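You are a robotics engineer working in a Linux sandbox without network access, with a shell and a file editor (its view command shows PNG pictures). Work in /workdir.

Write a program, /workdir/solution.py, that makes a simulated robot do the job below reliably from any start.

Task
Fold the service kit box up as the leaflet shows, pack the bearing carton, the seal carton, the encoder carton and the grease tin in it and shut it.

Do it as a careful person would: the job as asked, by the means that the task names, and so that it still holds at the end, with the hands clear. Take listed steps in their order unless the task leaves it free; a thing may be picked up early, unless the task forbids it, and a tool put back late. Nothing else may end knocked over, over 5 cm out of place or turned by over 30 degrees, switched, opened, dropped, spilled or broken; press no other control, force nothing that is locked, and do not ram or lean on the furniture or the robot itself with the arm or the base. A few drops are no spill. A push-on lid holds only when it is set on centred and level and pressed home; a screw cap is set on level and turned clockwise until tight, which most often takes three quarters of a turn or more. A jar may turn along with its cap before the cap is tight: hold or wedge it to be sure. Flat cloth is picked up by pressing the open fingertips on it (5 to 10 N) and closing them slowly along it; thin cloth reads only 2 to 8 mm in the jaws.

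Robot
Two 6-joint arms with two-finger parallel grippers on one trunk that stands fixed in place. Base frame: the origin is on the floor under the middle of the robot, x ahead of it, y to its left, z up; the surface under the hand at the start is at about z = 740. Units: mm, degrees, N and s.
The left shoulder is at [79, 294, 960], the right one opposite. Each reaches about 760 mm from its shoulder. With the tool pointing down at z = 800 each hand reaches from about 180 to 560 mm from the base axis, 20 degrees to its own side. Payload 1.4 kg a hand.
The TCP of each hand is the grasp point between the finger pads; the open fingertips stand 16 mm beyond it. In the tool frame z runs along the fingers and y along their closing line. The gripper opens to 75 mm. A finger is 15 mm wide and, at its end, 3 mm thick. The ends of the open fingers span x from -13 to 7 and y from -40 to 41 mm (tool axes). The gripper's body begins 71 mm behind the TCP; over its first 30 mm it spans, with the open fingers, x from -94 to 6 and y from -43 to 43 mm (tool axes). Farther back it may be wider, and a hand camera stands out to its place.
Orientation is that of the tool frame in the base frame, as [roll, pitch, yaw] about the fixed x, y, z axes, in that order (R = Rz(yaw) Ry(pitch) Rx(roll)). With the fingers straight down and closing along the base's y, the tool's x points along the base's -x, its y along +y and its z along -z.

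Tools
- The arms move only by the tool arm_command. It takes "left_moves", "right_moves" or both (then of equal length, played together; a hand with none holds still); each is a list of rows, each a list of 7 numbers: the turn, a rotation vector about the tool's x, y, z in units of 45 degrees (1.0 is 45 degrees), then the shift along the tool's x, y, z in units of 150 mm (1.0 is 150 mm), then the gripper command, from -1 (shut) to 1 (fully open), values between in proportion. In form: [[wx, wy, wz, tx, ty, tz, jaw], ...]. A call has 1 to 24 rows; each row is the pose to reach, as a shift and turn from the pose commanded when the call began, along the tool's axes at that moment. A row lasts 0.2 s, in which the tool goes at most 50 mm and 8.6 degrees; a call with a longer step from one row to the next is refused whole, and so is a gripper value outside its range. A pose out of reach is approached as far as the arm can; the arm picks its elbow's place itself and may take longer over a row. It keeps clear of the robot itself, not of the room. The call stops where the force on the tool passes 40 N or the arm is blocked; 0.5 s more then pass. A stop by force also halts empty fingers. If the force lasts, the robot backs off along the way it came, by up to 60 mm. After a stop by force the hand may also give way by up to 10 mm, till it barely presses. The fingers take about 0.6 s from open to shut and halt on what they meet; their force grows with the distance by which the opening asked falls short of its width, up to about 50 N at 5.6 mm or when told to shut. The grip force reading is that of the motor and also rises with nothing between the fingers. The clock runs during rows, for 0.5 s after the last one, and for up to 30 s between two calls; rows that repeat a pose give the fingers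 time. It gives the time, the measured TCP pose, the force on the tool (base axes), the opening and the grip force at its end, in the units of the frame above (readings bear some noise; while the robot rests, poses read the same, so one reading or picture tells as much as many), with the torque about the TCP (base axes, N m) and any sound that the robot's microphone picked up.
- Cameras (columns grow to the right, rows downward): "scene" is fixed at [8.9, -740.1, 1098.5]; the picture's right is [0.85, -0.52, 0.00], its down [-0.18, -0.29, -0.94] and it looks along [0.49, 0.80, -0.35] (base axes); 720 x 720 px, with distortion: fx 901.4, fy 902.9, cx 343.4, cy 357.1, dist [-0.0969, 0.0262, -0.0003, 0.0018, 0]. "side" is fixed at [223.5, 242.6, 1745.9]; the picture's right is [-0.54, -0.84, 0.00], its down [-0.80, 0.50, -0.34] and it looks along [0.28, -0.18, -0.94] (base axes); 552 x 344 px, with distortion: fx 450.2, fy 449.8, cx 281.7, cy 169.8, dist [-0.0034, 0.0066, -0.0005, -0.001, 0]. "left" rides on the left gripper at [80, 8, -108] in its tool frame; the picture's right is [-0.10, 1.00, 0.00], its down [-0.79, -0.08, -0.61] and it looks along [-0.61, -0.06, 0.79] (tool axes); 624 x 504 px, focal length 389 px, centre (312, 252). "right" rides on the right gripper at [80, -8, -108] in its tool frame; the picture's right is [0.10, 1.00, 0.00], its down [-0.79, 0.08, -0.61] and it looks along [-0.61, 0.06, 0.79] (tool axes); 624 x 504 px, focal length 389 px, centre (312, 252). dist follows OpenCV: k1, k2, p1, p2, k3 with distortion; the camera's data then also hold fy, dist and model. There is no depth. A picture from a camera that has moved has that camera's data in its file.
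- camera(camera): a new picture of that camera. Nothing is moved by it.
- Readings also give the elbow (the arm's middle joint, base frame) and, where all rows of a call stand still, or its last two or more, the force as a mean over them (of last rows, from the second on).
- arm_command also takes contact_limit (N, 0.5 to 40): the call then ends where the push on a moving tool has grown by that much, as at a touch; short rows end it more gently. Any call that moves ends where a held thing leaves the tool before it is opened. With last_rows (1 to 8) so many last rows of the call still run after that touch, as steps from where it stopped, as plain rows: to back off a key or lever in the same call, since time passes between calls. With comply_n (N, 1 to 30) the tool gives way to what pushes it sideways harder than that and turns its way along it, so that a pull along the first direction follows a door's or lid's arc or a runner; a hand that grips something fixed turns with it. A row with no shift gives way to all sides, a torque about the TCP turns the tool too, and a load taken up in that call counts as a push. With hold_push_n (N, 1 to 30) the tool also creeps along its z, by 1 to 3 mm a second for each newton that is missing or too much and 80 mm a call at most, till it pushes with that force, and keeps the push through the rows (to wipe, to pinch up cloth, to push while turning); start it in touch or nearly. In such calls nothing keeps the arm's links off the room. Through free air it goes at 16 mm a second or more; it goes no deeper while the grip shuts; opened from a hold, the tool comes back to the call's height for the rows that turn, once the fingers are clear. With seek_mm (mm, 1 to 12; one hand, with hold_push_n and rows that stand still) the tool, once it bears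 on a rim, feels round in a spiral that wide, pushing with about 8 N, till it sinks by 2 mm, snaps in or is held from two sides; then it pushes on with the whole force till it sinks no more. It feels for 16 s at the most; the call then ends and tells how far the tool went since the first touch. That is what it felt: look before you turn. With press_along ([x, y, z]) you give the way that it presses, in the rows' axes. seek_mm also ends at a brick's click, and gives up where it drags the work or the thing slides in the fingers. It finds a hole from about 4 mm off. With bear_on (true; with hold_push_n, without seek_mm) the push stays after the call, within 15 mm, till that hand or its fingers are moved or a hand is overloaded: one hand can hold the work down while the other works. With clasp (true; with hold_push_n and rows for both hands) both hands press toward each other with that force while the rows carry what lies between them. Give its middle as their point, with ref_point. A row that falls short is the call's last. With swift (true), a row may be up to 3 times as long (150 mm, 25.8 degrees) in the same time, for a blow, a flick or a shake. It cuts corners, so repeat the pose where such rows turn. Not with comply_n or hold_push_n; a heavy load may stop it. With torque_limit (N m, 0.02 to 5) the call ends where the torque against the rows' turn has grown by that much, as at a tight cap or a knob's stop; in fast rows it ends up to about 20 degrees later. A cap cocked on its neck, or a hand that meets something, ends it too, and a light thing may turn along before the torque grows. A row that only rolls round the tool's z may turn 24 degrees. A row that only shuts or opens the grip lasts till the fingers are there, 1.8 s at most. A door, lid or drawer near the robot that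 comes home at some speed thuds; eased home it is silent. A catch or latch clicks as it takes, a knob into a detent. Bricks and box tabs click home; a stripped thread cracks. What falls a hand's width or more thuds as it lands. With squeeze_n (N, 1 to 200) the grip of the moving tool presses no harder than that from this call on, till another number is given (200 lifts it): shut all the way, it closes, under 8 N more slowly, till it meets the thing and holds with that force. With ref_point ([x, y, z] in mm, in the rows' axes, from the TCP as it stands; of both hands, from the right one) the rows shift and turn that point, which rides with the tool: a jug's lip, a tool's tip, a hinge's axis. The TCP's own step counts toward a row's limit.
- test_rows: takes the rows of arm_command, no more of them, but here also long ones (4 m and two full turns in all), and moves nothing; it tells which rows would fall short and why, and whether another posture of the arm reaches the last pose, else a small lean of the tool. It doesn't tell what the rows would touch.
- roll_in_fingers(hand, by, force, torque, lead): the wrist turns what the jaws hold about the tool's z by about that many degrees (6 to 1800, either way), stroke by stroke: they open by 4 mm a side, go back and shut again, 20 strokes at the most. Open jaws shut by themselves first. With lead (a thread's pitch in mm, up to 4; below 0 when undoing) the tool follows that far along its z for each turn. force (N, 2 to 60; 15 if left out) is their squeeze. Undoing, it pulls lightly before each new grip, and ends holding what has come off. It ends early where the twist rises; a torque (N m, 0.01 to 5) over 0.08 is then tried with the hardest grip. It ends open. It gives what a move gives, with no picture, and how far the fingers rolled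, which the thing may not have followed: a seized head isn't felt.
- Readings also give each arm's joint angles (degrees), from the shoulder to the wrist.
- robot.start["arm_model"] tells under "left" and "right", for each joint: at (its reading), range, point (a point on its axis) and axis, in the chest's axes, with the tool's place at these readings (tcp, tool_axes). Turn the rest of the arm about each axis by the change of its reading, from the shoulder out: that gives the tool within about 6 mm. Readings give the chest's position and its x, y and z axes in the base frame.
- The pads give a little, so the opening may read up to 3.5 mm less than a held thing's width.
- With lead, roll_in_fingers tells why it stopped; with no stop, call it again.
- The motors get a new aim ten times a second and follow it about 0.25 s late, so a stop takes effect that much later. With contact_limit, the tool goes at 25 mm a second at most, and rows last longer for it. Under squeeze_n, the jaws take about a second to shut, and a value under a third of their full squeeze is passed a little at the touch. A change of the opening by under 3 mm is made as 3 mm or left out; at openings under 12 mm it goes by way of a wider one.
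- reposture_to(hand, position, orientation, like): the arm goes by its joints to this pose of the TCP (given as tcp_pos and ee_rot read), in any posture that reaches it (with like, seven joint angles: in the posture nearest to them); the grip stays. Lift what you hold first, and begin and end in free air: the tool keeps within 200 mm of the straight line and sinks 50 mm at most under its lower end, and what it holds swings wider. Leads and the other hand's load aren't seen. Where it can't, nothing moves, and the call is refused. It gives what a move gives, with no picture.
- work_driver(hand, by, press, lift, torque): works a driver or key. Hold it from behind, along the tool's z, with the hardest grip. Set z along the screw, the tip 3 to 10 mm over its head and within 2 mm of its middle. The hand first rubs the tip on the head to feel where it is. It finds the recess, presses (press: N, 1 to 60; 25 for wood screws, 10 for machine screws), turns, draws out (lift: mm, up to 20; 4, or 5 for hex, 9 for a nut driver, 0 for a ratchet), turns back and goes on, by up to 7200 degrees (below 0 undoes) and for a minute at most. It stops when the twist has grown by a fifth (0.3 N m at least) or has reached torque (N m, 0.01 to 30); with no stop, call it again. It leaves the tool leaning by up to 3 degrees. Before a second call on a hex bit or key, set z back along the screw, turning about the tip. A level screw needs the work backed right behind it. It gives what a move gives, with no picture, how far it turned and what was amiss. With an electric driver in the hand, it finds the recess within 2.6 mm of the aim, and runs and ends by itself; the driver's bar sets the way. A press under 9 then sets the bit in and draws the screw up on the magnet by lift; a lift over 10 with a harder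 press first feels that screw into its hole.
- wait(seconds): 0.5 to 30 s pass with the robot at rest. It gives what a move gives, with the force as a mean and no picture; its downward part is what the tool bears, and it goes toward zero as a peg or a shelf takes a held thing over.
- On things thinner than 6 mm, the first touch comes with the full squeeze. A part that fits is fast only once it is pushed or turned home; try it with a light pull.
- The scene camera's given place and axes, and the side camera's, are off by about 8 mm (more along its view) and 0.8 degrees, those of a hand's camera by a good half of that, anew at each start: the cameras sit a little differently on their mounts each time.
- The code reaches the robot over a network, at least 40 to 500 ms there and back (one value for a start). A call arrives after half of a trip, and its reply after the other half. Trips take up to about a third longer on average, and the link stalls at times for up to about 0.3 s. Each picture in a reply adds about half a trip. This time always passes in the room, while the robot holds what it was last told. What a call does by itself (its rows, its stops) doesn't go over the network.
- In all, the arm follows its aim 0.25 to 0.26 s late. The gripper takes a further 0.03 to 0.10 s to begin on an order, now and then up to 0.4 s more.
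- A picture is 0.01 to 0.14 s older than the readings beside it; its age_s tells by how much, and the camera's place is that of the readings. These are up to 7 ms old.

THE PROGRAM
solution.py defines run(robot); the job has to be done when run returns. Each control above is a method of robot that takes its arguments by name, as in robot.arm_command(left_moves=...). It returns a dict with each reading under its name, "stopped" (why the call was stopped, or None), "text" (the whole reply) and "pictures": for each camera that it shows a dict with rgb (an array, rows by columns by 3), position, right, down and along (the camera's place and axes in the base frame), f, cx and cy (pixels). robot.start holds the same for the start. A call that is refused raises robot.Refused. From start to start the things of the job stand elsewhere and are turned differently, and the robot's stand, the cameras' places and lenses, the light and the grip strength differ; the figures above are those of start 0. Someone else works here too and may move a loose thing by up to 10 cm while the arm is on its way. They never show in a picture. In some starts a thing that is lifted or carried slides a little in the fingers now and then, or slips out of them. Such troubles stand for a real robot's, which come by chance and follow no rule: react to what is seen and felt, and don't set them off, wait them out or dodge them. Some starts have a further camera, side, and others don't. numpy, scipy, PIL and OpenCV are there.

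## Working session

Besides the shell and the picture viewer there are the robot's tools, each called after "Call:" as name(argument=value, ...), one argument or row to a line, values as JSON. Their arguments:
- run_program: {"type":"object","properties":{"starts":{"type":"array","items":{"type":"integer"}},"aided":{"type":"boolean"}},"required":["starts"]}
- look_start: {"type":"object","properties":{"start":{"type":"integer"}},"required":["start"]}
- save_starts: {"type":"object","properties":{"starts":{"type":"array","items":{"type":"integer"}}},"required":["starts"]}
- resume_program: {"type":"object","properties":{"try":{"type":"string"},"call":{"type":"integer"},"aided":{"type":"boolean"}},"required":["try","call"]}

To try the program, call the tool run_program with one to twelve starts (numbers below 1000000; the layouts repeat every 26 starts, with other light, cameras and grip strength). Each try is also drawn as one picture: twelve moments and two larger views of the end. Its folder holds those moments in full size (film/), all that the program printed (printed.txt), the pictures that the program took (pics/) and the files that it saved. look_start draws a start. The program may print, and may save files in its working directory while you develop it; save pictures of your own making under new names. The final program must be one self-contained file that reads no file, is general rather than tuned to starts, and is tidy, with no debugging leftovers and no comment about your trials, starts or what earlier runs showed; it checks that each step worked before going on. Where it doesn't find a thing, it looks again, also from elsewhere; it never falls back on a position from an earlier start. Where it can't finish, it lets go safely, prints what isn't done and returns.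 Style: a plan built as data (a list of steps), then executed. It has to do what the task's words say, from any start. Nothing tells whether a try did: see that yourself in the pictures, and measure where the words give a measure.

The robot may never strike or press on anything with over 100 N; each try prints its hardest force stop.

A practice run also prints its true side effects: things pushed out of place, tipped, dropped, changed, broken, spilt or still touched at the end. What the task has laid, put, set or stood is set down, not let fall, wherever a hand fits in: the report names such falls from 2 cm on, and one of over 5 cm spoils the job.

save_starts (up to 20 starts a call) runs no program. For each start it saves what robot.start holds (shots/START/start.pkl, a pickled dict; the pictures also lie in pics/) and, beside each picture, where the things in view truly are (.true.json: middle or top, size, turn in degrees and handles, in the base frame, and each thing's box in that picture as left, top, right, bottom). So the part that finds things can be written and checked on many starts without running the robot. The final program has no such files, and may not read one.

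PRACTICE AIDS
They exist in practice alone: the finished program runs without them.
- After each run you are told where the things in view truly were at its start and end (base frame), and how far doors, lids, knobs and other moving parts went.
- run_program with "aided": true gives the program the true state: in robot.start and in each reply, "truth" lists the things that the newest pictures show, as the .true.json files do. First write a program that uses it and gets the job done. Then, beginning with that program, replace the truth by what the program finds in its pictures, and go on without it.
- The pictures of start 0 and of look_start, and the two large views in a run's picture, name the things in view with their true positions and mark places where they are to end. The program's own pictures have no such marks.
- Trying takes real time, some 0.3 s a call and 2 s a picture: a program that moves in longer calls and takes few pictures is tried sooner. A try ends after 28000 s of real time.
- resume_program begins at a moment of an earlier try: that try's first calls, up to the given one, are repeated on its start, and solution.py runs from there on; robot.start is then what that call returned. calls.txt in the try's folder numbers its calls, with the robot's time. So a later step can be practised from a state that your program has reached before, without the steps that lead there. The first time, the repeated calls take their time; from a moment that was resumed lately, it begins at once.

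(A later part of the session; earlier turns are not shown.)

```bash
cd /workdir; cat dev/p6_plan.py dev/p7_job.py
```

```text
# ---------------------------------------------------------------- planning

@dataclass
class Block:
    """Something in the room that the arms keep clear of."""
    centre: np.ndarray
    axes: np.ndarray
    half: np.ndarray

    def gaps(self, points):
        beyond = np.maximum(np.abs((points - self.centre) @ self.axes) - self.half, 0)
        return np.sqrt((beyond * beyond).sum(-1))


def panel_blocks(box, without=()):
    blocks = []
    for name, (r, t) in list(box.frames().items())[1:]:
        low, high = PANELS[name].outline.min(0), PANELS[name].outline.max(0)
        if name not in without:
            blocks.append(Block(r @ (low + high) / 2 + t, r, (high - low + CARD * EZ) / 2))
    return blocks


@dataclass
class Way:
    """One way for a hand to do its part: the poses it passes, and how unwelcome the way is."""
    hand: str
    goals: list
    cost: float = 0.0
    detail: object = None
    balls: np.ndarray = None


def unease(gap, scale=8.0):
    """Small where there is room to spare, and prohibitive where there is none."""
    return np.exp(-np.maximum(gap, 0) / scale) * 3 + (gap < 0) * (10 - gap)


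PROHIBITIVE = 10.0
REST = {"left": vec(5, 8, 88, 80, 0, 0), "right": vec(-5, 8, 88, 80, 0, 0)}


def other(hand):
    return HANDS[1 - HANDS.index(hand)]


def self_unease(told):
    return unease(trunk_gap(told) - 6) + unease(ball_gaps(told, told, HAND, UPPER) - 10)


def room_unease(points, blocks, part=BEYOND_TIPS):
    points, radii = points[..., part, :], BULK[part]
    gaps = points[..., 2] - TABLE
    for block in blocks:
        gaps = np.minimum(gaps, block.gaps(points))
    return unease((gaps - radii).min(-1) - 2, 5.0)


def brink_unease(goals, edge):
    """For how near to the table's edge a fingertip comes that is to bear on the table."""
    tips = np.array([goals.tcp + TIP * goals.axes[..., 2] + (side * goals.jaw)[..., None] * goals.axes[..., 1] for side in (-0.5, 0.5)])
    return unease(np.where(tips[..., 2] < TABLE + 11, tips[..., 0] - edge - 2, 100).min((0, -1)), 7.0) * goals.force.any((-1, -2))


def strain(arm, goals):
    """How near the joints come to their ends, the arm to being blocked and the wrist to giving way, over a row of goals."""
    slack, turns, give = arm.demands(goals)
    room = np.minimum(joint_room(slack + turns), joint_room(slack)).min(-1)
    overload = np.maximum(np.radians(np.abs(turns)) * JOINT_STIFFNESS - WRIST_TORQUE, 0)[..., 3:].max((-1, -2))
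    return unease(room - 3, 6.0) + unease(1.22 * MOST_GIVE - give.max(-1), 20.0) + overload, slack + turns


def stacked(ways):
    return Goal.stack([Goal.stack(w.goals) for w in ways])


def rank(body, ways, blocks, edge, most=300):
    """The ways that are in reach and clear of everything, the best first."""
    ranked = []
    for hand in HANDS:
        own = [w for w in ways if w.hand == hand]
        if not own:
            continue
        goals = stacked(own)
        cost, told = strain(body.arms[hand], goals)
        cost += [w.cost for w in own] + brink_unease(goals, edge)
        keep = np.array([k for k in np.argsort(cost)[:2 * most] if cost[k] < PROHIBITIVE], int)
        if len(keep):
            points = [balls(hand, q[keep], goals.jaw[keep]) for q in (told, inverse(hand, goals.tcp, goals.axes))]
            cost = cost[keep] + self_unease(points[0]).max(1) + room_unease(points[1], blocks).max(1)
            ranked += [replace(own[k], cost=c, balls=np.concatenate([p, q]))
                       for k, c, p, q in zip(keep, cost, *points) if c < PROHIBITIVE]
    return sorted(ranked, key=lambda w: w.cost)[:most]


def strain_elsewhere(arm, ways, box, places, edge):
    """The least strain on an arm if the box, and its ways with it, lay at each of the places (x, y, yaw)."""
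    own = [w for w in ways if w.hand == arm.name]
    own = own[::len(own) // 60 | 1]
    goals, costs = stacked(own), []
    for part in np.array_split(places, len(places) // 60 + 1):
        turn = rot(EZ, part[:, 2] - box.yaw)[:, None, None]
        point = apply(turn, goals.point - vec(*box.centre, 0)) + (part * (1, 1, 0))[:, None, None]
        moved = Goal(point, turn @ goals.axes, goals.jaw, goals.offset, apply(turn, goals.force), apply(turn, goals.moment))
        costs.append((strain(arm, moved)[0] + [w.cost for w in own] + brink_unease(moved, edge)).min(1))
    return np.concatenate(costs)


def best_pair(workers, helpers, extra):
    """The two ways, one for each hand, that go together best."""
    best, lowest = None, np.inf
    for worker in workers:
        costs = np.array([worker.cost + w.cost + extra(worker, w) if w.hand != worker.hand else np.inf for w in helpers])
        able = np.nonzero(costs < min(lowest, PROHIBITIVE))[0]
        if len(able):
            theirs = np.array([helpers[k].balls for k in able])
            gaps = np.min([ball_gaps(own, theirs, OUTERMOST, OUTERMOST) for own in worker.balls], (0, 2))
            costs = costs[able] + unease(gaps - 10, 12.0)
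            if costs.min() < min(lowest, PROHIBITIVE):
                helper, lowest = helpers[able[costs.argmin()]], costs.min()
                best = replace(worker, cost=lowest - helper.cost), helper
    if best is None:
        raise Trouble("the two hands do not both get there")
    return best


def route(body, hand, end, jaw, blocks):
    """Joint angles to pass on a clear way to `end`, or None."""
    arm, idle = body.arms[hand], body.arms[other(hand)]
    start, chance = inverse(hand, *arm.commanded), np.random.default_rng(0)
    still = balls(idle.name, np.array([idle.q, inverse(idle.name, *idle.commanded)]), vec(idle.jaw, idle.jaw))

    def trouble(q):
        told, true = balls(hand, q, jaw), balls(hand, q + arm.error[:6], jaw) + arm.error[6:9]
        crowding = unease(ball_gaps(told[..., None, :, :], still, OUTERMOST, OUTERMOST).min(-1) - 12)
        return self_unease(told) + crowding + room_unease(true, blocks, np.s_[:])

    def excess(q):
        """Only near its ends may the way be as tight as they are."""
        allowed = 1.5
        for tight, pose in zip(trouble(np.array([start, end])), (start, end)):
            near = np.linalg.norm(forward(hand, q)[0] - forward(hand, pose)[0], axis=-1) < 25
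            allowed = np.maximum(allowed, (tight + 0.5) * near)
        return trouble(q) - allowed

    raised = lambda q, by: q + by * vec(0, -1, 0.1, 0.9, 0, 0)
    tries = [[(start, end)], [(raised(start, a), raised(end, b)) for a, b in product((6, 12, 20, 30), repeat=2)]]
    for spread in (8, 12, 25, 40):
        tries.append([tuple(raised(q, 14) + chance.normal(0, spread, 6) * (0.7, 0.5, 0.6, 0.8, 0.7, 1) for q in (start, end))
                      for _ in range(30)])
    for vias in tries:
        corners = np.clip([(start, *via, end) for via in vias], JOINT_LOW + 1, JOINT_HIGH - 1)
        worst = excess(np.linspace(corners[:, :-1], corners[:, 1:], 12, axis=2)).max((1, 2))
        length = np.abs(np.diff(corners, axis=1)).max(2).sum(1)
        for k in np.argsort(worst + length / 60):
            if worst[k] <= 0 and excess(np.linspace(corners[k, :-1], corners[k, 1:], 60, axis=1)).max() <= 0.3:
                return [q for q, before in zip(corners[k, 1:], corners[k]) if np.abs(q - before).max() > 0.1] or [end]
    return None


# ----------------------------------------------------------------- the job

LEVEL = vec(1, 1, 0)
ATTEMPTS = 12  # at one step
SETBACKS = 6  # attempts in a row that gain nothing
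LOST = 0.25  # the misfit above which the box is searched for
# Where the left hand looks round from: its place, its camera's side, its lean and its roll. The right hand mirrors it.
SURVEY = (((390, 150, 990), 180, 20, 0), ((330, 280, 990), 235, 15, 0), ((330, 240, 900), 120, 5, -15), ((400, 130, 880), 190, 12, -25))


def carried(item, box, there, place="point"):
    """A goal or a block that has moved with the box."""
    turn = rot(EZ, there.yaw - box.yaw)
    return replace(item, axes=turn @ item.axes, **{place: there.at(0, 0) + turn @ (getattr(item, place) - box.at(0, 0))})


class Job:
    """The robot, what it believes about the room, and the moves that all steps share."""

    def __init__(self, robot):
        self.body = Body(robot)
        self.arms = self.body.arms
        self.belief = Belief(self.body)
        self.fixed = [name for name in robot.start["pictures"] if name not in HANDS]
        self.things, self.held, self.bent, self.edge = {}, {}, {}, 0.0
        self.unsure, self.whim, self.chance = False, 0.0, np.random.default_rng(0)

    @property
    def box(self):
        return self.belief.box

    def look(self, *cameras, folds=None, moved=2.0):
        """See where the box is, which may have moved a little, and how far the creases named in `folds` are folded.
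        If the pictures speak against the result, the fixed cameras are asked too, and then the box is searched for."""
        belief, folds = self.belief, folds or {}
        views = [belief.view(name) for name in dict.fromkeys(cameras + ("scene",) * bool(folds))]
        before, box = (belief.x.copy(), belief.cov.copy()), self.box
        misfit = belief.follow(views, folds, moved)
        self.unsure |= bool(folds) and max(belief.misfit([view]) for view in views) > LOST
        if misfit < LOST:
            self.take_along(box)
            return views
        views += [belief.view(name) for name in self.fixed if name not in [view.name for view in views]]
        for searching, span, turn in (([], 0, 0), ([v for v in views if v.name in self.fixed], 140, 40), (views, 400, 80)):
            belief.x, belief.cov = before[0].copy(), before[1].copy()
            if searching:
                belief.search(searching, [self.box], span, turn)
            if belief.follow(views, folds, 5) < LOST:
                self.take_along(box)
                return views
        belief.x, belief.cov = before
        belief.refresh(views)
        raise Trouble("the box does not look as it should")

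    def take_along(self, before):
        """What lay in the box has gone with it."""
        for name in filter(self.packed, SIZES):
            self.things[name] = carried(self.things[name], before, self.box, "centre")

    def packed(self, name):
        """Whether a thing was last seen on the box's floor."""
        return name in SIZES and name in self.things and self.things[name].centre[2] - self.things[name].half[2] > TABLE + 1

    def look_round(self):
        """Pictures from such of the survey's places as are free."""
        for (place, facing, lean, roll), (hand, s) in product(SURVEY, zip(HANDS, (1, -1))):
            goal = Goal(vec(*place) * (1, s, 1), tool_axes(s * facing, lean, s * roll), OPEN, np.zeros(3))
            if rank(self.body, [Way(hand, [goal])], self.blocks(), self.edge) and self.go(hand, self.arms[hand].joints_for(goal), OPEN):
                view = self.belief.view(hand)
                self.belief.fit(view, (40, 24, 16, 10, 6, 4, 3))
                self.belief.refresh([view])
                yield view

    def overlook(self, point, probes=()):
        """Take a hand to where its camera has a place in full view, and the box hides few of the probes. Returns the hands that got there."""
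        ways = [Way(hand, [Goal(point, tool_axes(facing, lean), OPEN, vec(-25, 0, far))], abs(lean - 10) / 30 + (220 - far) / 80)
                for hand, facing, lean, far in product(HANDS, range(0, 360, 30), (-25, -10, 10, 30), (220, 160))]
        eyes = np.array([way.goals[0].tcp + way.goals[0].axes @ self.belief.mounts[way.hand][0] for way in ways])
        hidden = sum((self.box.first_hit(probe, eyes - probe) < 1 for probe in probes), np.zeros(len(ways)))
        for way in rank(self.body, [replace(w, cost=w.cost + h) for w, h in zip(ways, hidden)], self.blocks(), self.edge)[:3]:
            if self.go(way.hand, self.arms[way.hand].joints_for(way.goals[0]), OPEN):
                return [way.hand]
        return []

    def review(self, creases):
        """See with all cameras where the box lies and what became of its creases."""
        middle = np.mean([self.box.on(name, *PANELS[name].outline.mean(0)) for name in named(creases) or ["floor"]], 0)
        views = self.look(*self.fixed, *self.overlook(middle), folds=creases, moved=8)
        self.belief.recheck(views, [name for name in PANELS if name not in (*named(creases), *self.belief.fast)])

    def survey(self):
        """Find the blank, learn from it how far the arms and cameras are off, and find what else is on the table."""
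        belief, blanks = self.belief, [Box(vec(430, 0), yaw) for yaw in (0, 180)]
        views = [belief.view(name, picture) for name, picture in self.body.robot.start["pictures"].items()]
        belief.search(views, blanks, 260, 88)
        views += self.look_round()
        belief.refresh(views)
        if belief.misfit(views) > LOST and belief.search(views, blanks, 260, 88) > LOST:
            raise Trouble("the blank is not found")
        self.edge = table_edge(views)
        self.things["leaflet"] = find_leaflet(views, self.edge)
        for name in SIZES:
            self.spot(name, views)
        return views

    def spot(self, name, views, near=WORK_MIDDLE, span=640):
        """Note where pictures show a thing. False if they don't."""
        thing = find_thing(views, name, self.box, near, span, TABLE)
        if thing and self.box.holds(thing.centre):
            thing = find_thing(views, name, self.box, thing.centre, 12, TABLE + CARD)
        if thing:
            self.things[name] = thing
        return bool(thing)

    def find(self, name):
        """Find a thing anew. In or near the box, which may hide it, a hand looks from above. The survey's places come last."""
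        last, middle = self.things.get(name), self.box.at(0, 0, 10)
        glimpsed = self.spot(name, [self.belief.view(camera) for camera in (*self.fixed, *HANDS)])
        if glimpsed and np.linalg.norm(self.things[name].centre - middle) > 150:
            return
        for place in [self.things[name].centre for _ in range(glimpsed)] + [last.centre if last else middle, middle]:
            hands = self.overlook(place, place + corners((-20, 20), (-20, 20), [8]))
            if hands and self.spot(name, self.look(*hands), place, 150):
                return
        if not glimpsed and not any(self.spot(name, [view]) for view in self.look_round()):
            raise Trouble("it is not found")

    def blocks(self, without=(), box=None):
        things = [block for name, block in self.things.items() if name not in without]
        return panel_blocks(box or self.box, without) + things

    def plan(self, ways, box, without=()):
        """The feasible ways, the best first. After several failures chance has a say, so that another one is tried."""
        ways = [replace(w, cost=w.cost + self.whim * self.chance.random()) for w in ways]
        ways = rank(self.body, ways, self.blocks(without, box), self.edge)
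        if not ways:
            raise Trouble("it is out of reach")
        return ways

    def go(self, hand, end, jaw):
        """The jaws close before the way, or open after it."""
        arm, held = self.arms[hand], self.held.get(hand)
        blocks, narrow = [replace(b, half=b.half + 22 * bool(held)) for b in self.blocks([held])], min(jaw, arm.jaw)
        way = route(self.body, hand, end, arm.width if held else narrow, blocks)
        if way is None:
            return False
        stops = [(inverse(hand, *arm.commanded), narrow)] * int(narrow < arm.jaw) + [(q, narrow) for q in way]
        if not self.body.play({hand: stops + [(end, jaw)] * int(narrow < jaw)}, carrying=bool(held)):
            raise Trouble(f"the {hand} arm was stopped on its way")
        arm.settle()
        return True

    def rest(self, hand):
        arm = self.arms[hand]
        if np.abs(inverse(hand, *arm.commanded) - REST[hand]).max() > 1:
            if not self.go(hand, REST[hand], arm.jaw if self.held.get(hand) else OPEN):
                raise Trouble(f"the {hand} arm has no clear way back")

    def travel(self, hand, goal):
        """Through free air to a goal."""
        end = self.arms[hand].joints_for(goal)
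        if not self.go(hand, end, goal.jaw):
            self.rest(hand)
            if not self.go(hand, end, goal.jaw):
                raise Trouble(f"the {hand} arm has no clear way there")
        self.arms[hand].goal = goal

    def make_room(self, way):
        """Take the other arm back if it stands near where this one is to work."""
        idle = self.arms[other(way.hand)]
        if ball_gaps(way.balls, balls(idle.name, idle.q, idle.jaw)).min() < 70:
            self.rest(idle.name)

    def approach(self, way):
        """Go to where a way begins, and see whether the box still lies as it did."""
        before = self.box
        self.travel(way.hand, way.goals[0])
        self.look(way.hand)
        if before.distance(self.box) > 25:
            raise Trouble("the box is not where it was")

    def move(self, hand, *goals, **options):
        self.follow({hand: goals}, **options)

    def follow(self, paths, **options):
        if not self.body.follow(paths, **options):
            raise Trouble(self.body.reply["stopped"] or "a pose was out of reach")

    def land(self, hand, touching, pressing):
        """Come down gently on something hard."""
        self.move(hand, touching.shifted(6 * EZ), step=15)
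        self.move(hand, touching, touching.toward(pressing, 0.4), step=5)
        self.move(hand, pressing, step=12)

    def miss(self, hand, goal):
        return goal.point - self.arms[hand].at(goal.offset)

    def aim(self, hand, goal, within=1.2):
        """Go to a goal and take out what the joints' friction leaves. Returns that correction."""
        arm, told = self.arms[hand], goal
        self.move(hand, goal, step=20)
        for _ in range(2):
            miss = self.miss(hand, goal)
            if np.linalg.norm(miss) < within:
                break
            if np.linalg.norm(miss) > 35:
                raise Trouble(f"the {hand} hand does not get to its place")
            told = told.shifted(0.8 * miss, axes=turned_by(0.6 * turn_of(goal.axes @ arm.pose()[1].T)) @ told.axes)
            self.move(hand, told)
        return told.point - goal.point

    def track(self, goals, shifts, gain=0.6, **options):
        """Go to one goal a hand. `shifts` gathers what the hands named in it fall short by."""
        self.follow({h: [g.shifted(shifts.get(h, 0))] for h, g in goals.items()}, **options)
        for h in shifts.keys() & goals.keys():
            shift = shifts[h] + gain * self.miss(h, goals[h])
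            shifts[h] = shift * 25 / max(np.linalg.norm(shift), 25)

    def let_go(self):
        """Set down what is held, ease off, open and take both hands back."""
        for hand, arm in self.arms.items():
            arm.goal = Goal(arm.at(), arm.pose()[1], arm.jaw)
            if self.held.pop(hand, None) and arm.width > 20:
                self.body.move(hand, arm.goal.shifted((TABLE - arm.at()[2]) * EZ), step=10, contact_limit=12)
            eased, rise = replace(arm.goal, jaw=min(arm.width + 40, OPEN)), np.clip(TABLE + 150 - arm.at()[2], 0, 90)
            back = eased.shifted(-0.5 * rise * eased.axes[:, 2])
            self.body.move(hand, eased, eased, back, back.shifted(0.6 * rise * EZ))
        for hand in HANDS + HANDS:
            with suppress(Trouble):
                self.go(hand, REST[hand], OPEN)


@dataclass
class Step:
    """A line of the plan. It offers ways for a working hand and for a helping one, does its work by the
    best of them, and is done when its panel stays folded by `least` degrees. It aims at `angle`."""
    name: str
    angle: float = 0.0
    least: float = 0.0
    tries = setbacks = 0
    optional = False  # whether the job may go on without it
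    comfort = 4.5  # the cost of its ways above which a better place for the box is sought

    def __str__(self):
        return f"{type(self).__name__.lower()} {self.name}"

    def progress(self, job):
        return job.box.angles[self.name]

    def done(self, job):
        """Each try gains less than the one before, so it has to reach a little less."""
        return self.progress(job) > self.least - self.tries

    def spoilt(self, job):
        """Whether its work has come undone again while it can still be made good."""
        return self.progress(job) < self.least - self.tries - 2 and job.box.angles["back"] < 8 and self.name not in job.belief.fast

    def hopeful(self):
        return self.tries < ATTEMPTS and self.setbacks < (3 if self.optional else SETBACKS)

    def outcome(self, box):
        return box.folded({self.name: max(self.angle, box.angles[self.name])})

    def touched(self):
        return family(self.name)

    def creases(self):
        """The creases that it bends, and the angles between which they may come to rest."""
        return {self.name: (-5, 110)}

    def prepare(self, job):
        pass

    def helpers(self, job, box):
        return []

    def mismatch(self, worker, helper):
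        return 0.0

    def choose(self, job, box):
        workers, helpers = job.plan(self.workers(job, box), box, self.touched()), self.helpers(job, box)
        if not helpers:
            return workers[:1]
        return best_pair(workers[:30], self.rank_helpers(job, helpers, box), self.mismatch)

    def rank_helpers(self, job, ways, box):
        return job.plan(ways, box)


class Crease:
    """A place on a crease, and the hand's stance over it: jaws across the crease."""

    def __init__(self, box, name, along, camera=1, lean=0.0):
        panel = PANELS[name]
        r, t = box.frames()[panel.parent]
        self.name, self.stance, self.camera, self.lean = name, (along, camera, lean), camera, lean
        self.point = r @ (panel.pivot + along * np.abs(panel.axis)) + t
        self.axis, self.up = r @ panel.axis, r[:, 2]
        self.out = np.cross(self.up, self.axis)
        self.upright = np.column_stack([camera * self.axis, -camera * self.out, -self.up]) @ rot(EY, -lean)

    def on(self, box):
        return Crease(box, self.name, *self.stance)

    def ray(self, angle):
        return self.out * cosd(angle) + self.up * sind(angle)

    def axes(self, roll):
        """The hand's body rolls toward the inside of the fold."""
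        return rot(self.axis, roll) @ self.upright

    def inner_tip(self, width):
        return tip_point(self.lean, self.camera * width / 2)

    def outer_tip(self, width):
        return tip_point(self.lean, -self.camera * width / 2)


def stances(box, name, places, leans=(-25, -10, 0, 15, 30, 42)):
    for along, camera, lean in product(places, (1, -1), leans):
        crease = Crease(box, name, along, camera, lean)
        for hand in HANDS:
            yield hand, crease, 0.4 * abs(lean - 10) / 30


def crease_moment(name, angle):
    """N mm that it takes to fold a crease this far."""
    length = np.ptp(PANELS[name].outline @ PANELS[name].axis)
    stiffness = 0.025 if name == "top" else 0.04 if PANELS[name].axis[0] else 0.092
    return length * min(stiffness * min(angle, 0.38 * angle + 10.5), 2.0)


SPRING_BACK = 0.65  # the share of a fold beyond its elastic part that stays


def overfold(rest):
    """How far a crease has to go for it to spring back to `rest`."""
    return rest / SPRING_BACK + 17


# ----------------------------------------------------------- holding the box

def tip_point(lean, across=0.0):
    """The corner of the fingertips that touches first."""
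    return vec(np.interp(lean, (-5, 5), (-5, 6)), across, TIP)


def pin_ways(box, spots, push=np.zeros(3)):
    """Ways to press the open fingertips on card that lies flat. A spot is u, v and the force."""
    ways, spots = [], [spot for spot in spots if abs(box.first_hit(box.at(*spot[:2], 100), -EZ) - 100) < 5]
    for facing, lean in product(range(0, 360, 24), (-20, 0, 18, 32, 43)):
        axes = tool_axes(box.yaw + facing, lean)
        for (u, v, weight), hand in product(spots, HANDS):
            down = Goal(box.at(u, v), axes, OPEN, tip_point(lean), -weight * EZ)
            ways.append(Way(hand, [down.slack().shifted(75 * EZ), bracing(down, push), down], abs(lean - 10) / 100, (u, v)))
    return ways


def pin(job, way):
    job.approach(way)
    down = replace(way.goals[-1], point=job.box.at(*way.detail))
    job.move(way.hand, down.slack().shifted(8 * EZ), down.slack(), down, step=20)
    if abs(job.miss(way.hand, down)[2]) > 12:
        raise Trouble("the holding hand did not land on the card")
    return down


def unpin(job, hand, down):
    job.move(hand, down.slack(), down.slack().shifted(75 * EZ), step=40)


def bracing(down, force):
    """The holding hand's goal while the other one pushes on the box with `force`."""
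    return replace(down, force=down.force - 0.7 * force * LEVEL)


def braced(job, hand, path, shift, down, **options):
    """One hand works while the other one holds against it. Returns how far the first falls short."""
    job.follow({hand: [g.shifted(shift) for g in path], other(hand): [bracing(down, g.force) for g in path]}, **options)
    return job.miss(hand, path[-1])


UPRIGHT, ASTRIDE = 12.0, 44.0


def wall_grip(crease, box, jaw, beyond=0.0):
    """Fingers on both faces of a standing wall. They hold it up to `beyond` degrees nearer to upright."""
    crease, angle = crease.on(box), min(box.angles[crease.name] + beyond, 90)
    return Goal(crease.point + 24 * crease.ray(angle), crease.axes(angle - 90), jaw)


def drawn_back(goal, by, jaw=36):
    return goal.shifted(-by * goal.axes[:, 2], jaw=jaw)


def hold_ways(box, places):
    ways = []
    for name in places:
        for hand, crease, cost in stances(box, name, places[name]):
            grip = wall_grip(crease, box, ASTRIDE, UPRIGHT)
            ways.append(Way(hand, [drawn_back(grip, 60, ASTRIDE), grip], cost, crease))
    return ways


def hold(job, way):
    """Take the box by a wall. Returns the hand's goal."""
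    job.approach(way)
    grip = wall_grip(way.detail, job.box, ASTRIDE, UPRIGHT)
    grip = grip.shifted(job.aim(way.hand, drawn_back(grip, 40, ASTRIDE)))
    job.move(way.hand, grip, step=20)
    if job.miss(way.hand, grip)[2] < -10:
        raise Trouble("the fingers did not get astride the wall")
    job.move(way.hand, replace(grip, jaw=0), hold=3, squeeze_n=35)
    return replace(grip, jaw=0)


def release(job, hand, grip):
    job.move(hand, grip.slack(), *(drawn_back(grip.slack(), by, ASTRIDE) for by in (0, 0, 60)))
```

```bash
cd /workdir; cat dev/p7a_slide.py dev/p7e_pack.py dev/p7f_main.py
```

```text
# --------------------------------------------------------- sliding the box

HANDLES = {"side+": (-35, 0, 35), "side-": (-35, 0, 35), "wing+": (225,), "wing-": (225,), "flap": (0,)}


def handles(box):
    """The panels that stand up so that the box can be taken by them."""
    return {n: places for n, places in HANDLES.items() if box.angles[n] > 55 and ("side" in n or box.angles["back"] < 5)}


def slide(job, goal):
    """Take the box by a panel that stands up, and slide it to a place or a part of the way."""
    box, walls = job.box, handles(job.box)
    grips = job.plan(hold_ways(box, walls), box, walls) if walls else []
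    for share in (1, 0.6, 0.3):
        there = box.toward(goal, share)
        later = lambda w: [carried(g, box, b) for g in w.goals for b in (box.toward(there, 0.5), there)]
        ways = [replace(w, goals=w.goals + later(w), cost=w.cost + 2 * ("side" not in w.detail.name)) for w in grips]
        ways = rank(job.body, ways, list(job.things.values()), job.edge)
        if ways:
            break
    else:
        raise Trouble("the box cannot be slid")
    way, hand = ways[0], ways[0].hand
    job.note("slide", hand, way.detail.name, way.detail.stance, "%.1f" % way.cost)
    job.rest(other(hand))
    hold(job, way)
    end = wall_grip(way.detail, there, 0, UPRIGHT).shifted(-job.miss(hand, wall_grip(way.detail, job.box, 0, UPRIGHT)))
    job.move(hand, end, step=15, turn=3)
    release(job, hand, end.shifted(job.aim(hand, end, 2.5)))
    box = job.box
    job.belief.expect_place(there, 10)
    job.take_along(box)
    views = job.look(hand, *job.fixed)
    for name in SIZES.keys() & job.things.keys():
        if not job.packed(name):
            job.spot(name, views, job.things[name].centre, 200)


def overhangs(box, edge):
    return min(box.centre[0] - 65, box.outline()[:, 0].mean() - 70) < edge


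def crowding(job, box, there):
    """How unwelcome a place for the box is. On its way it may nudge a thing that is to be packed, but not off the table."""
    outlines = np.array([box.toward(there, share).outline() for share in (0, 0.25, 0.5, 0.75, 1)]) * LEVEL + (TABLE + 2) * EZ
    cost = PROHIBITIVE * (overhangs(there, job.edge) or outlines[-1, :, 0].min() < 175)
    for name, thing in job.things.items():
        gaps = thing.gaps(outlines).min(1)
        if not job.packed(name) and gaps[1:].min() < min(gaps[0] - 1, 8 if name in SIZES else 25):
            pushed = carried(thing, box.toward(there, np.argmax(gaps[1:] < 8) / 4), there, "centre").centre
            way, room = np.linalg.norm(pushed - thing.centre), min(pushed[0], thing.centre[0]) - job.edge
            safe = name in SIZES and pushed[0] > job.edge + 15
            cost += 2 + way / 100 + np.interp(room - way / 4, (0, 50), (5, 0)) if safe else PROHIBITIVE
    return cost


GOOD_ENOUGH = 4.5


def effort(job, step, box):
    """The chosen ways for a step, and their cost."""
    try:
        ways = step.choose(job, box)
    except Trouble:
        return 2 * PROHIBITIVE, None
    return sum(w.cost for w in ways), ways


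def rough_effort(job, step, box, places):
    """A quick estimate of a step's cost with the box at each of the places."""
    workers, helpers = step.workers(job, box), step.helpers(job, box)
    costs = [strain_elsewhere(job.arms[h], workers, box, places, job.edge) for h in HANDS]
    if helpers:
        costs = [c + strain_elsewhere(job.arms[other(h)], helpers, box, places, job.edge) for c, h in zip(costs, HANDS)]
    return np.minimum(*costs)


def better_place(job, steps, present):
    """A place for the box that suits the next step, and if it can be those after it."""
    box = job.box
    if not handles(box):
        return None
    places = np.array(list(product(range(330, 560, 25), range(-160, 161, 40), np.arange(-45, 46, 15) + 180 * round(box.yaw / 180))), float)
    boxes = [replace(box, centre=p[:2], yaw=p[2]) for p in places]
    extra = np.array([crowding(job, box, b) + box.distance(b) / 250 for b in boxes])
    keep = np.nonzero(extra < PROHIBITIVE)[0]
    rough, later = rough_effort(job, steps[0], box, places[keep]), steps[0].outcome(box)
    keep, rough = keep[rough < PROHIBITIVE], rough[rough < PROHIBITIVE]
    if not len(keep):
        return None
    for step in steps[1:4]:
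        extra[keep] += 0.3 * np.minimum(rough_effort(job, step, later, places[keep]), 2 * GOOD_ENOUGH)
        later = step.outcome(later)
    best, lowest, tried = None, np.inf, []
    for k in keep[np.argsort(rough + extra[keep] + job.whim * job.chance.random(len(keep)))]:
        if len(tried) >= (8 if best else 40):
            break
        if all(boxes[k].distance(b) > 45 for b in tried):
            tried.append(boxes[k])
            cost = effort(job, steps[0], boxes[k])[0]
            if cost < min(0.75 * present, PROHIBITIVE) and cost + extra[k] < lowest:
                best, lowest = boxes[k], cost + extra[k]
    return best


def arrange(job, steps, comfort):
    """Ways for the first of the steps. The box is slid to a better place first if they are awkward."""
    cost, ways = effort(job, steps[0], job.box)
    cost += PROHIBITIVE * overhangs(job.box, job.edge - 25)
    for allowed in np.minimum(comfort + vec(0, 2, 4, 5), PROHIBITIVE):
        there = better_place(job, steps, cost) if cost > allowed else None
        if there is None:
            break
        job.note("awkward", steps[0], "%.1f" % cost, "to", there.centre, there.yaw)
        slide(job, there)
        cost, ways = effort(job, steps[0], job.box)
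    if ways is None:
        raise Trouble("it is out of reach")
    job.note("==", steps[0], [(w.hand, getattr(w.detail, "stance", None) or [getattr(d, "stance", d) for d in w.detail or ()], round(float(w.cost), 1)) for w in ways])
    job.make_room(ways[-1])
    return ways


# ------------------------------------------------------------------ packing

CELLS = {"bearing carton": (-40, -30), "seal carton": (40, -27), "encoder carton": (-39, 35), "grease tin": (42, 37)}
CARRY_LEANS = (-20, 0, 15, 30, 40, 48)
PAD = vec(-1, 0, 9)


def rake(job, name):
    """Draw a thing nearer that the jaws cannot get round: the shut fingers lie over its far edge."""
    thing, ways = job.things[name], []
    for hand, lean, spin, beyond in product(HANDS, range(40, 69, 3), (0, -45, 45, -75, 75), (4, 9, 14)):
        toward = heading(ARM_BASE[hand] - thing.centre)
        inward = rot(EZ, toward) @ EX
        behind = Goal(thing.centre + 3 * EZ - (thing.half[0] + beyond) * inward, tool_axes(toward, lean) @ rot(EZ, spin), 0)
        drawn = behind.shifted(100 * inward, force=-2 * EZ)
        ways.append(Way(hand, [behind.shifted(30 * EZ), behind, drawn, drawn.slack().shifted(50 * EZ)], lean / 15 - beyond / 10))
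    way = job.plan(ways, job.box, [name])[0]
    job.note("rake", way.hand, way.cost, way.goals[1].axes[:, 2], way.goals[1].point)
    job.make_room(way)
    job.travel(way.hand, way.goals[0])
    shift, (_, behind, drawn, lifted) = job.aim(way.hand, way.goals[0]), way.goals
    job.move(way.hand, behind.shifted(shift, force=drawn.force), drawn.shifted(shift), step=10)
    job.note("raked", job.arms[way.hand].at(), job.arms[way.hand].load)
    job.move(way.hand, lifted)
    job.rest(way.hand)


class Pack(Step):
    """Put a thing down in its corner of the box."""

    def done(self, job):
        """It lies in the box, clear of where the wings and the flap will come."""
        if not job.packed(self.name):
            return False
        thing = job.things[self.name]
        points = corners((-1, 1), (-1, 1), [0]) * thing.half * (0.8 if "tin" in self.name else 1) @ thing.axes.T + thing.centre
        return bool((np.abs((points - job.box.at(0, 4)) @ job.box.axes)[:, :2] < (83, 72)).all())

    def creases(self):
        return {}

    def progress(self, job):
        return 0.0

    def spoilt(self, job):
        return not self.done(job)

    def prepare(self, job):
        job.find(self.name)
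        for _ in range(3):
            far = min(np.linalg.norm((job.things[self.name].centre - base) * LEVEL) for base in ARM_BASE.values()) > 620
            if not far or any(w.cost < 5 for w in rank(job.body, self.pickers(job), job.blocks([self.name]), job.edge)):
                break
            rake(job, self.name)
            job.find(self.name)

    def outcome(self, box):
        return box

    @staticmethod
    def astride(foot, facing, lean, jaw):
        """The middle of the pads over a place, and the fingertips just clear of it."""
        axes = tool_axes(facing, lean)
        return Goal(foot + (3.5 + (axes @ (PAD - tip_point(lean)))[2]) * EZ, axes, jaw, PAD)

    @staticmethod
    def hover(down):
        """From here the hand's camera has the place in view."""
        return down.shifted(85 * EZ - 70 * down.axes[:, 2] * LEVEL)

    def grasp(self, thing, turn, lean):
        return self.astride(thing.centre - thing.half[2] * EZ, heading(thing.axes[:, 0]) + turn, lean, OPEN)

    def pickers(self, job):
        thing, ways, round_ = job.things[self.name], [], "tin" in self.name
        for turn, lean, hand in product(range(0, 360, 15), CARRY_LEANS, HANDS):
            width, askew = 2 * thing.half[int((turn + 45) % 180 < 90)], 0 if round_ else abs(wrap(4 * turn)) / 4
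            if width < 55 and askew < 20:
                down = self.grasp(thing, turn, lean)
                ways.append(Way(hand, [self.hover(down), down.shifted(85 * EZ), down], abs(lean - 5) / 60 + askew / 10, (turn, lean, width)))
        return ways

    def workers(self, job, box):
        ways = []
        for facing, lean, hand in product(range(0, 360, 90), CARRY_LEANS, HANDS):
            down = self.astride(box.at(*CELLS[self.name]), box.yaw + facing, lean, 60)
            ways.append(Way(hand, [down.shifted(85 * EZ), down, self.hover(down)], 0.5 * ("encoder" in self.name and facing % 180 > 0), (facing, lean)))
        return ways

    def choose(self, job, box):
        picks, places = job.plan(self.pickers(job), box, [self.name]), job.plan(self.workers(job, box), box, CELLS)
        tilt = lambda a, b: abs(a.detail[1] - b.detail[1])
        pairs = [(a, b) for a, b in product(picks, places) if a.hand == b.hand and tilt(a, b) <= 20]
        if not pairs:
            raise Trouble("it cannot be both taken and set down")
        pick, place = min(pairs, key=lambda pair: pair[0].cost + pair[1].cost + tilt(*pair) / 8)
        return replace(pick, cost=0.0), place

    def act(self, job, pick, place):
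        hand, arm, (turn, lean, width), cell = pick.hand, job.arms[pick.hand], pick.detail, CELLS[self.name]
        before = job.things[self.name]
        job.travel(hand, pick.goals[0])
        if not job.spot(self.name, job.look(hand), before.centre, 60):
            raise Trouble("it is not where it was")
        thing = job.things[self.name]
        turned = wrap(2 * (heading(thing.axes[:, 0]) - heading(before.axes[:, 0]))) / 2
        if thing.half[0] - thing.half[1] < 3:
            turned, width = wrap(4 * turned) / 4, 2 * thing.half[0]
        if np.linalg.norm(thing.centre - before.centre) > 25 or abs(turned) > 20:
            raise Trouble("it has moved")
        down = self.grasp(replace(thing, axes=before.axes), turn + turned, lean)
        job.move(hand, down.shifted(55 * EZ))
        down = down.shifted(job.aim(hand, down.shifted(24 * EZ)))
        job.move(hand, down, step=15)
        job.move(hand, replace(down, jaw=0), hold=3, squeeze_n=20)
        job.note("  gripped", arm.width, width, arm.at(down.offset).round(), arm.load.round(1))
        if abs(arm.width - width) > 9 and abs(arm.width - 2 * thing.half[2]) > 4:
            raise Trouble("the fingers did not close on it")
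        job.held[hand], width = self.name, arm.width
        job.move(hand, down.shifted(85 * EZ, jaw=0), carrying=True)
        job.travel(hand, replace(place.goals[0], jaw=0))
        job.look(hand)
        facing, leaning = place.detail
        down = self.astride(job.box.at(*cell, 25 * sind(abs(lean - leaning))), job.box.yaw + facing, leaning, 0)
        job.move(hand, down.shifted(60 * EZ), carrying=True)
        down = down.shifted(job.aim(hand, down.shifted(26 * EZ)))
        job.move(hand, down.shifted(10 * EZ), replace(down, force=-5 * EZ), step=15, carrying=True)
        job.note("  set", arm.width, (arm.at(down.offset) - job.box.at(*cell, 4)).round(), arm.load.round(1))
        job.held[hand], job.things[self.name] = None, replace(thing, centre=down.point * LEVEL + thing.centre[2] * EZ)
        down = replace(down, jaw=width + 14)
        job.move(hand, down, hold=2)
        job.move(hand, down.shifted(85 * EZ), self.hover(down))
        if not (job.spot(self.name, job.look(hand), down.point, 90) and self.done(job)):
            job.find(self.name)
        job.note("  at", ((job.things[self.name].centre - job.box.at(0, 0)) @ job.box.axes).round())


# ----------------------------------------------------------------- the plan

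def make_plan(job):
    """The steps in the leaflet's order, but that the lid's wings and flap and the front wall's top are creased while
    they lie flat. If no side is in easy reach, a wing or the flap comes first: the blank is then slid by it."""
    near, far = "-+" if cosd(job.box.yaw) > 0 else "+-"
    sides = [[Pinch(name, 35, STARTED), Fold(name, 66, 55)] for name in ("side" + near, "side" + far)]
    rims = [[Pinch(name, 35, STARTED), Fold(name, *angles)]
            for name, angles in (("wing" + far, (87, 83, 172)), ("wing" + near, (87, 83, 172)), ("flap", (68, 60, 130)))]
    ease = {steps[0].name: sum(effort(job, step, job.box)[0] for step in steps) for steps in sides + rims}
    easiest = lambda steps: ease[steps[0].name]
    sides.sort(key=easiest)
    plan = list(min(rims, key=easiest)) if easiest(sides[0]) > 2 * GOOD_ENOUGH else []
    plan += sides[0] + sides[1] + [Press(steps[0].name, 89, 85) for steps in sides]
    hem = Pinch("top", 20, 12)
    hem.optional = True
    plan.insert(2 * (effort(job, hem, job.box)[0] > hem.comfort), hem)
    plan += [Twist(f"{end} ear{mark}", 91, 83) for end in ("front", "back") for mark in (near, far)]
    plan += [Curl("top", 25, 21), Hoist("front", 28, 18), Roll("inner", 100, 90)]
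    plan += sum(rims, []) + [Peel("back", 15, 11), Raise("back", 35, 27)]
    return plan + [Pack(name) for name in CELLS] + [Shut("lid", 90)]


def first_handle(job, plan):
    """The two steps that most easily stand up a panel by which the blank can be slid."""
    pairs = [[next(s for s in plan if isinstance(s, kind) and s.name == name) for kind in (Pinch, Fold)] for name in HANDLES]
    cost = lambda step: 0 if step.done(job) else effort(job, step, job.box)[0] + 3 * step.setbacks + 2 * ("side" not in step.name)
    return min(pairs, key=lambda pair: sum(map(cost, pair)))


def attempt(job, steps):
    """Try the first of the steps once."""
    step, before = steps[0], steps[0].progress(job)
    job.whim, job.bent = 0.8 * max(step.setbacks - 1, 0), {}
    for hand in HANDS:
        job.body.align(hand)
    try:
        step.prepare(job)
        ways = arrange(job, steps, step.comfort + 3 * bool(step.tries) * (step.setbacks != 3))
        job.bent, job.unsure = step.creases(), False
        step.act(job, *ways)
        if job.unsure:
            job.note("UNSURE")
            job.review(job.bent)
    finally:
        step.tries += 1
        step.setbacks = step.setbacks + 1 if step.progress(job) < before + 3 else 0


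def carry_out(job, plan):
    """Do the steps in their order, and go back to those whose work has come undone. Returns the steps that are left."""
    todo, troubles = list(plan), 0
    while todo and troubles < ATTEMPTS:
        try:
            if troubles:
                job.review(job.bent)
                todo = [step for step in plan if step in todo or step.hopeful() and step.spoilt(job)]
                todo = todo if handles(job.box) else first_handle(job, plan) + todo
            step = todo[0]
            if step.done(job) or step.optional and not step.hopeful():
                step.optional, todo, troubles = True, todo[1:], 0
                job.ck()
            elif step.hopeful():
                attempt(job, todo)
                troubles = 0
            else:
                break
        except (Trouble, ValueError, ArithmeticError) as trouble:
            print(f"{todo[0]}: {trouble}")
            job.note("TROUBLE", todo[0], repr(trouble))
            job.let_go()
            troubles += 1
    return [step for step in plan if step in todo or isinstance(step, Pack) and not step.done(job)]


def run(robot):
    job = Job(robot)
    try:
        job.survey()
        left = carry_out(job, make_plan(job))
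    except (Trouble, ValueError, ArithmeticError) as trouble:
        left = [f"any step ({trouble})"]
    job.let_go()
    print("Not done: " + ", ".join(map(str, left)) if left else "The box is folded, packed and shut.")
```

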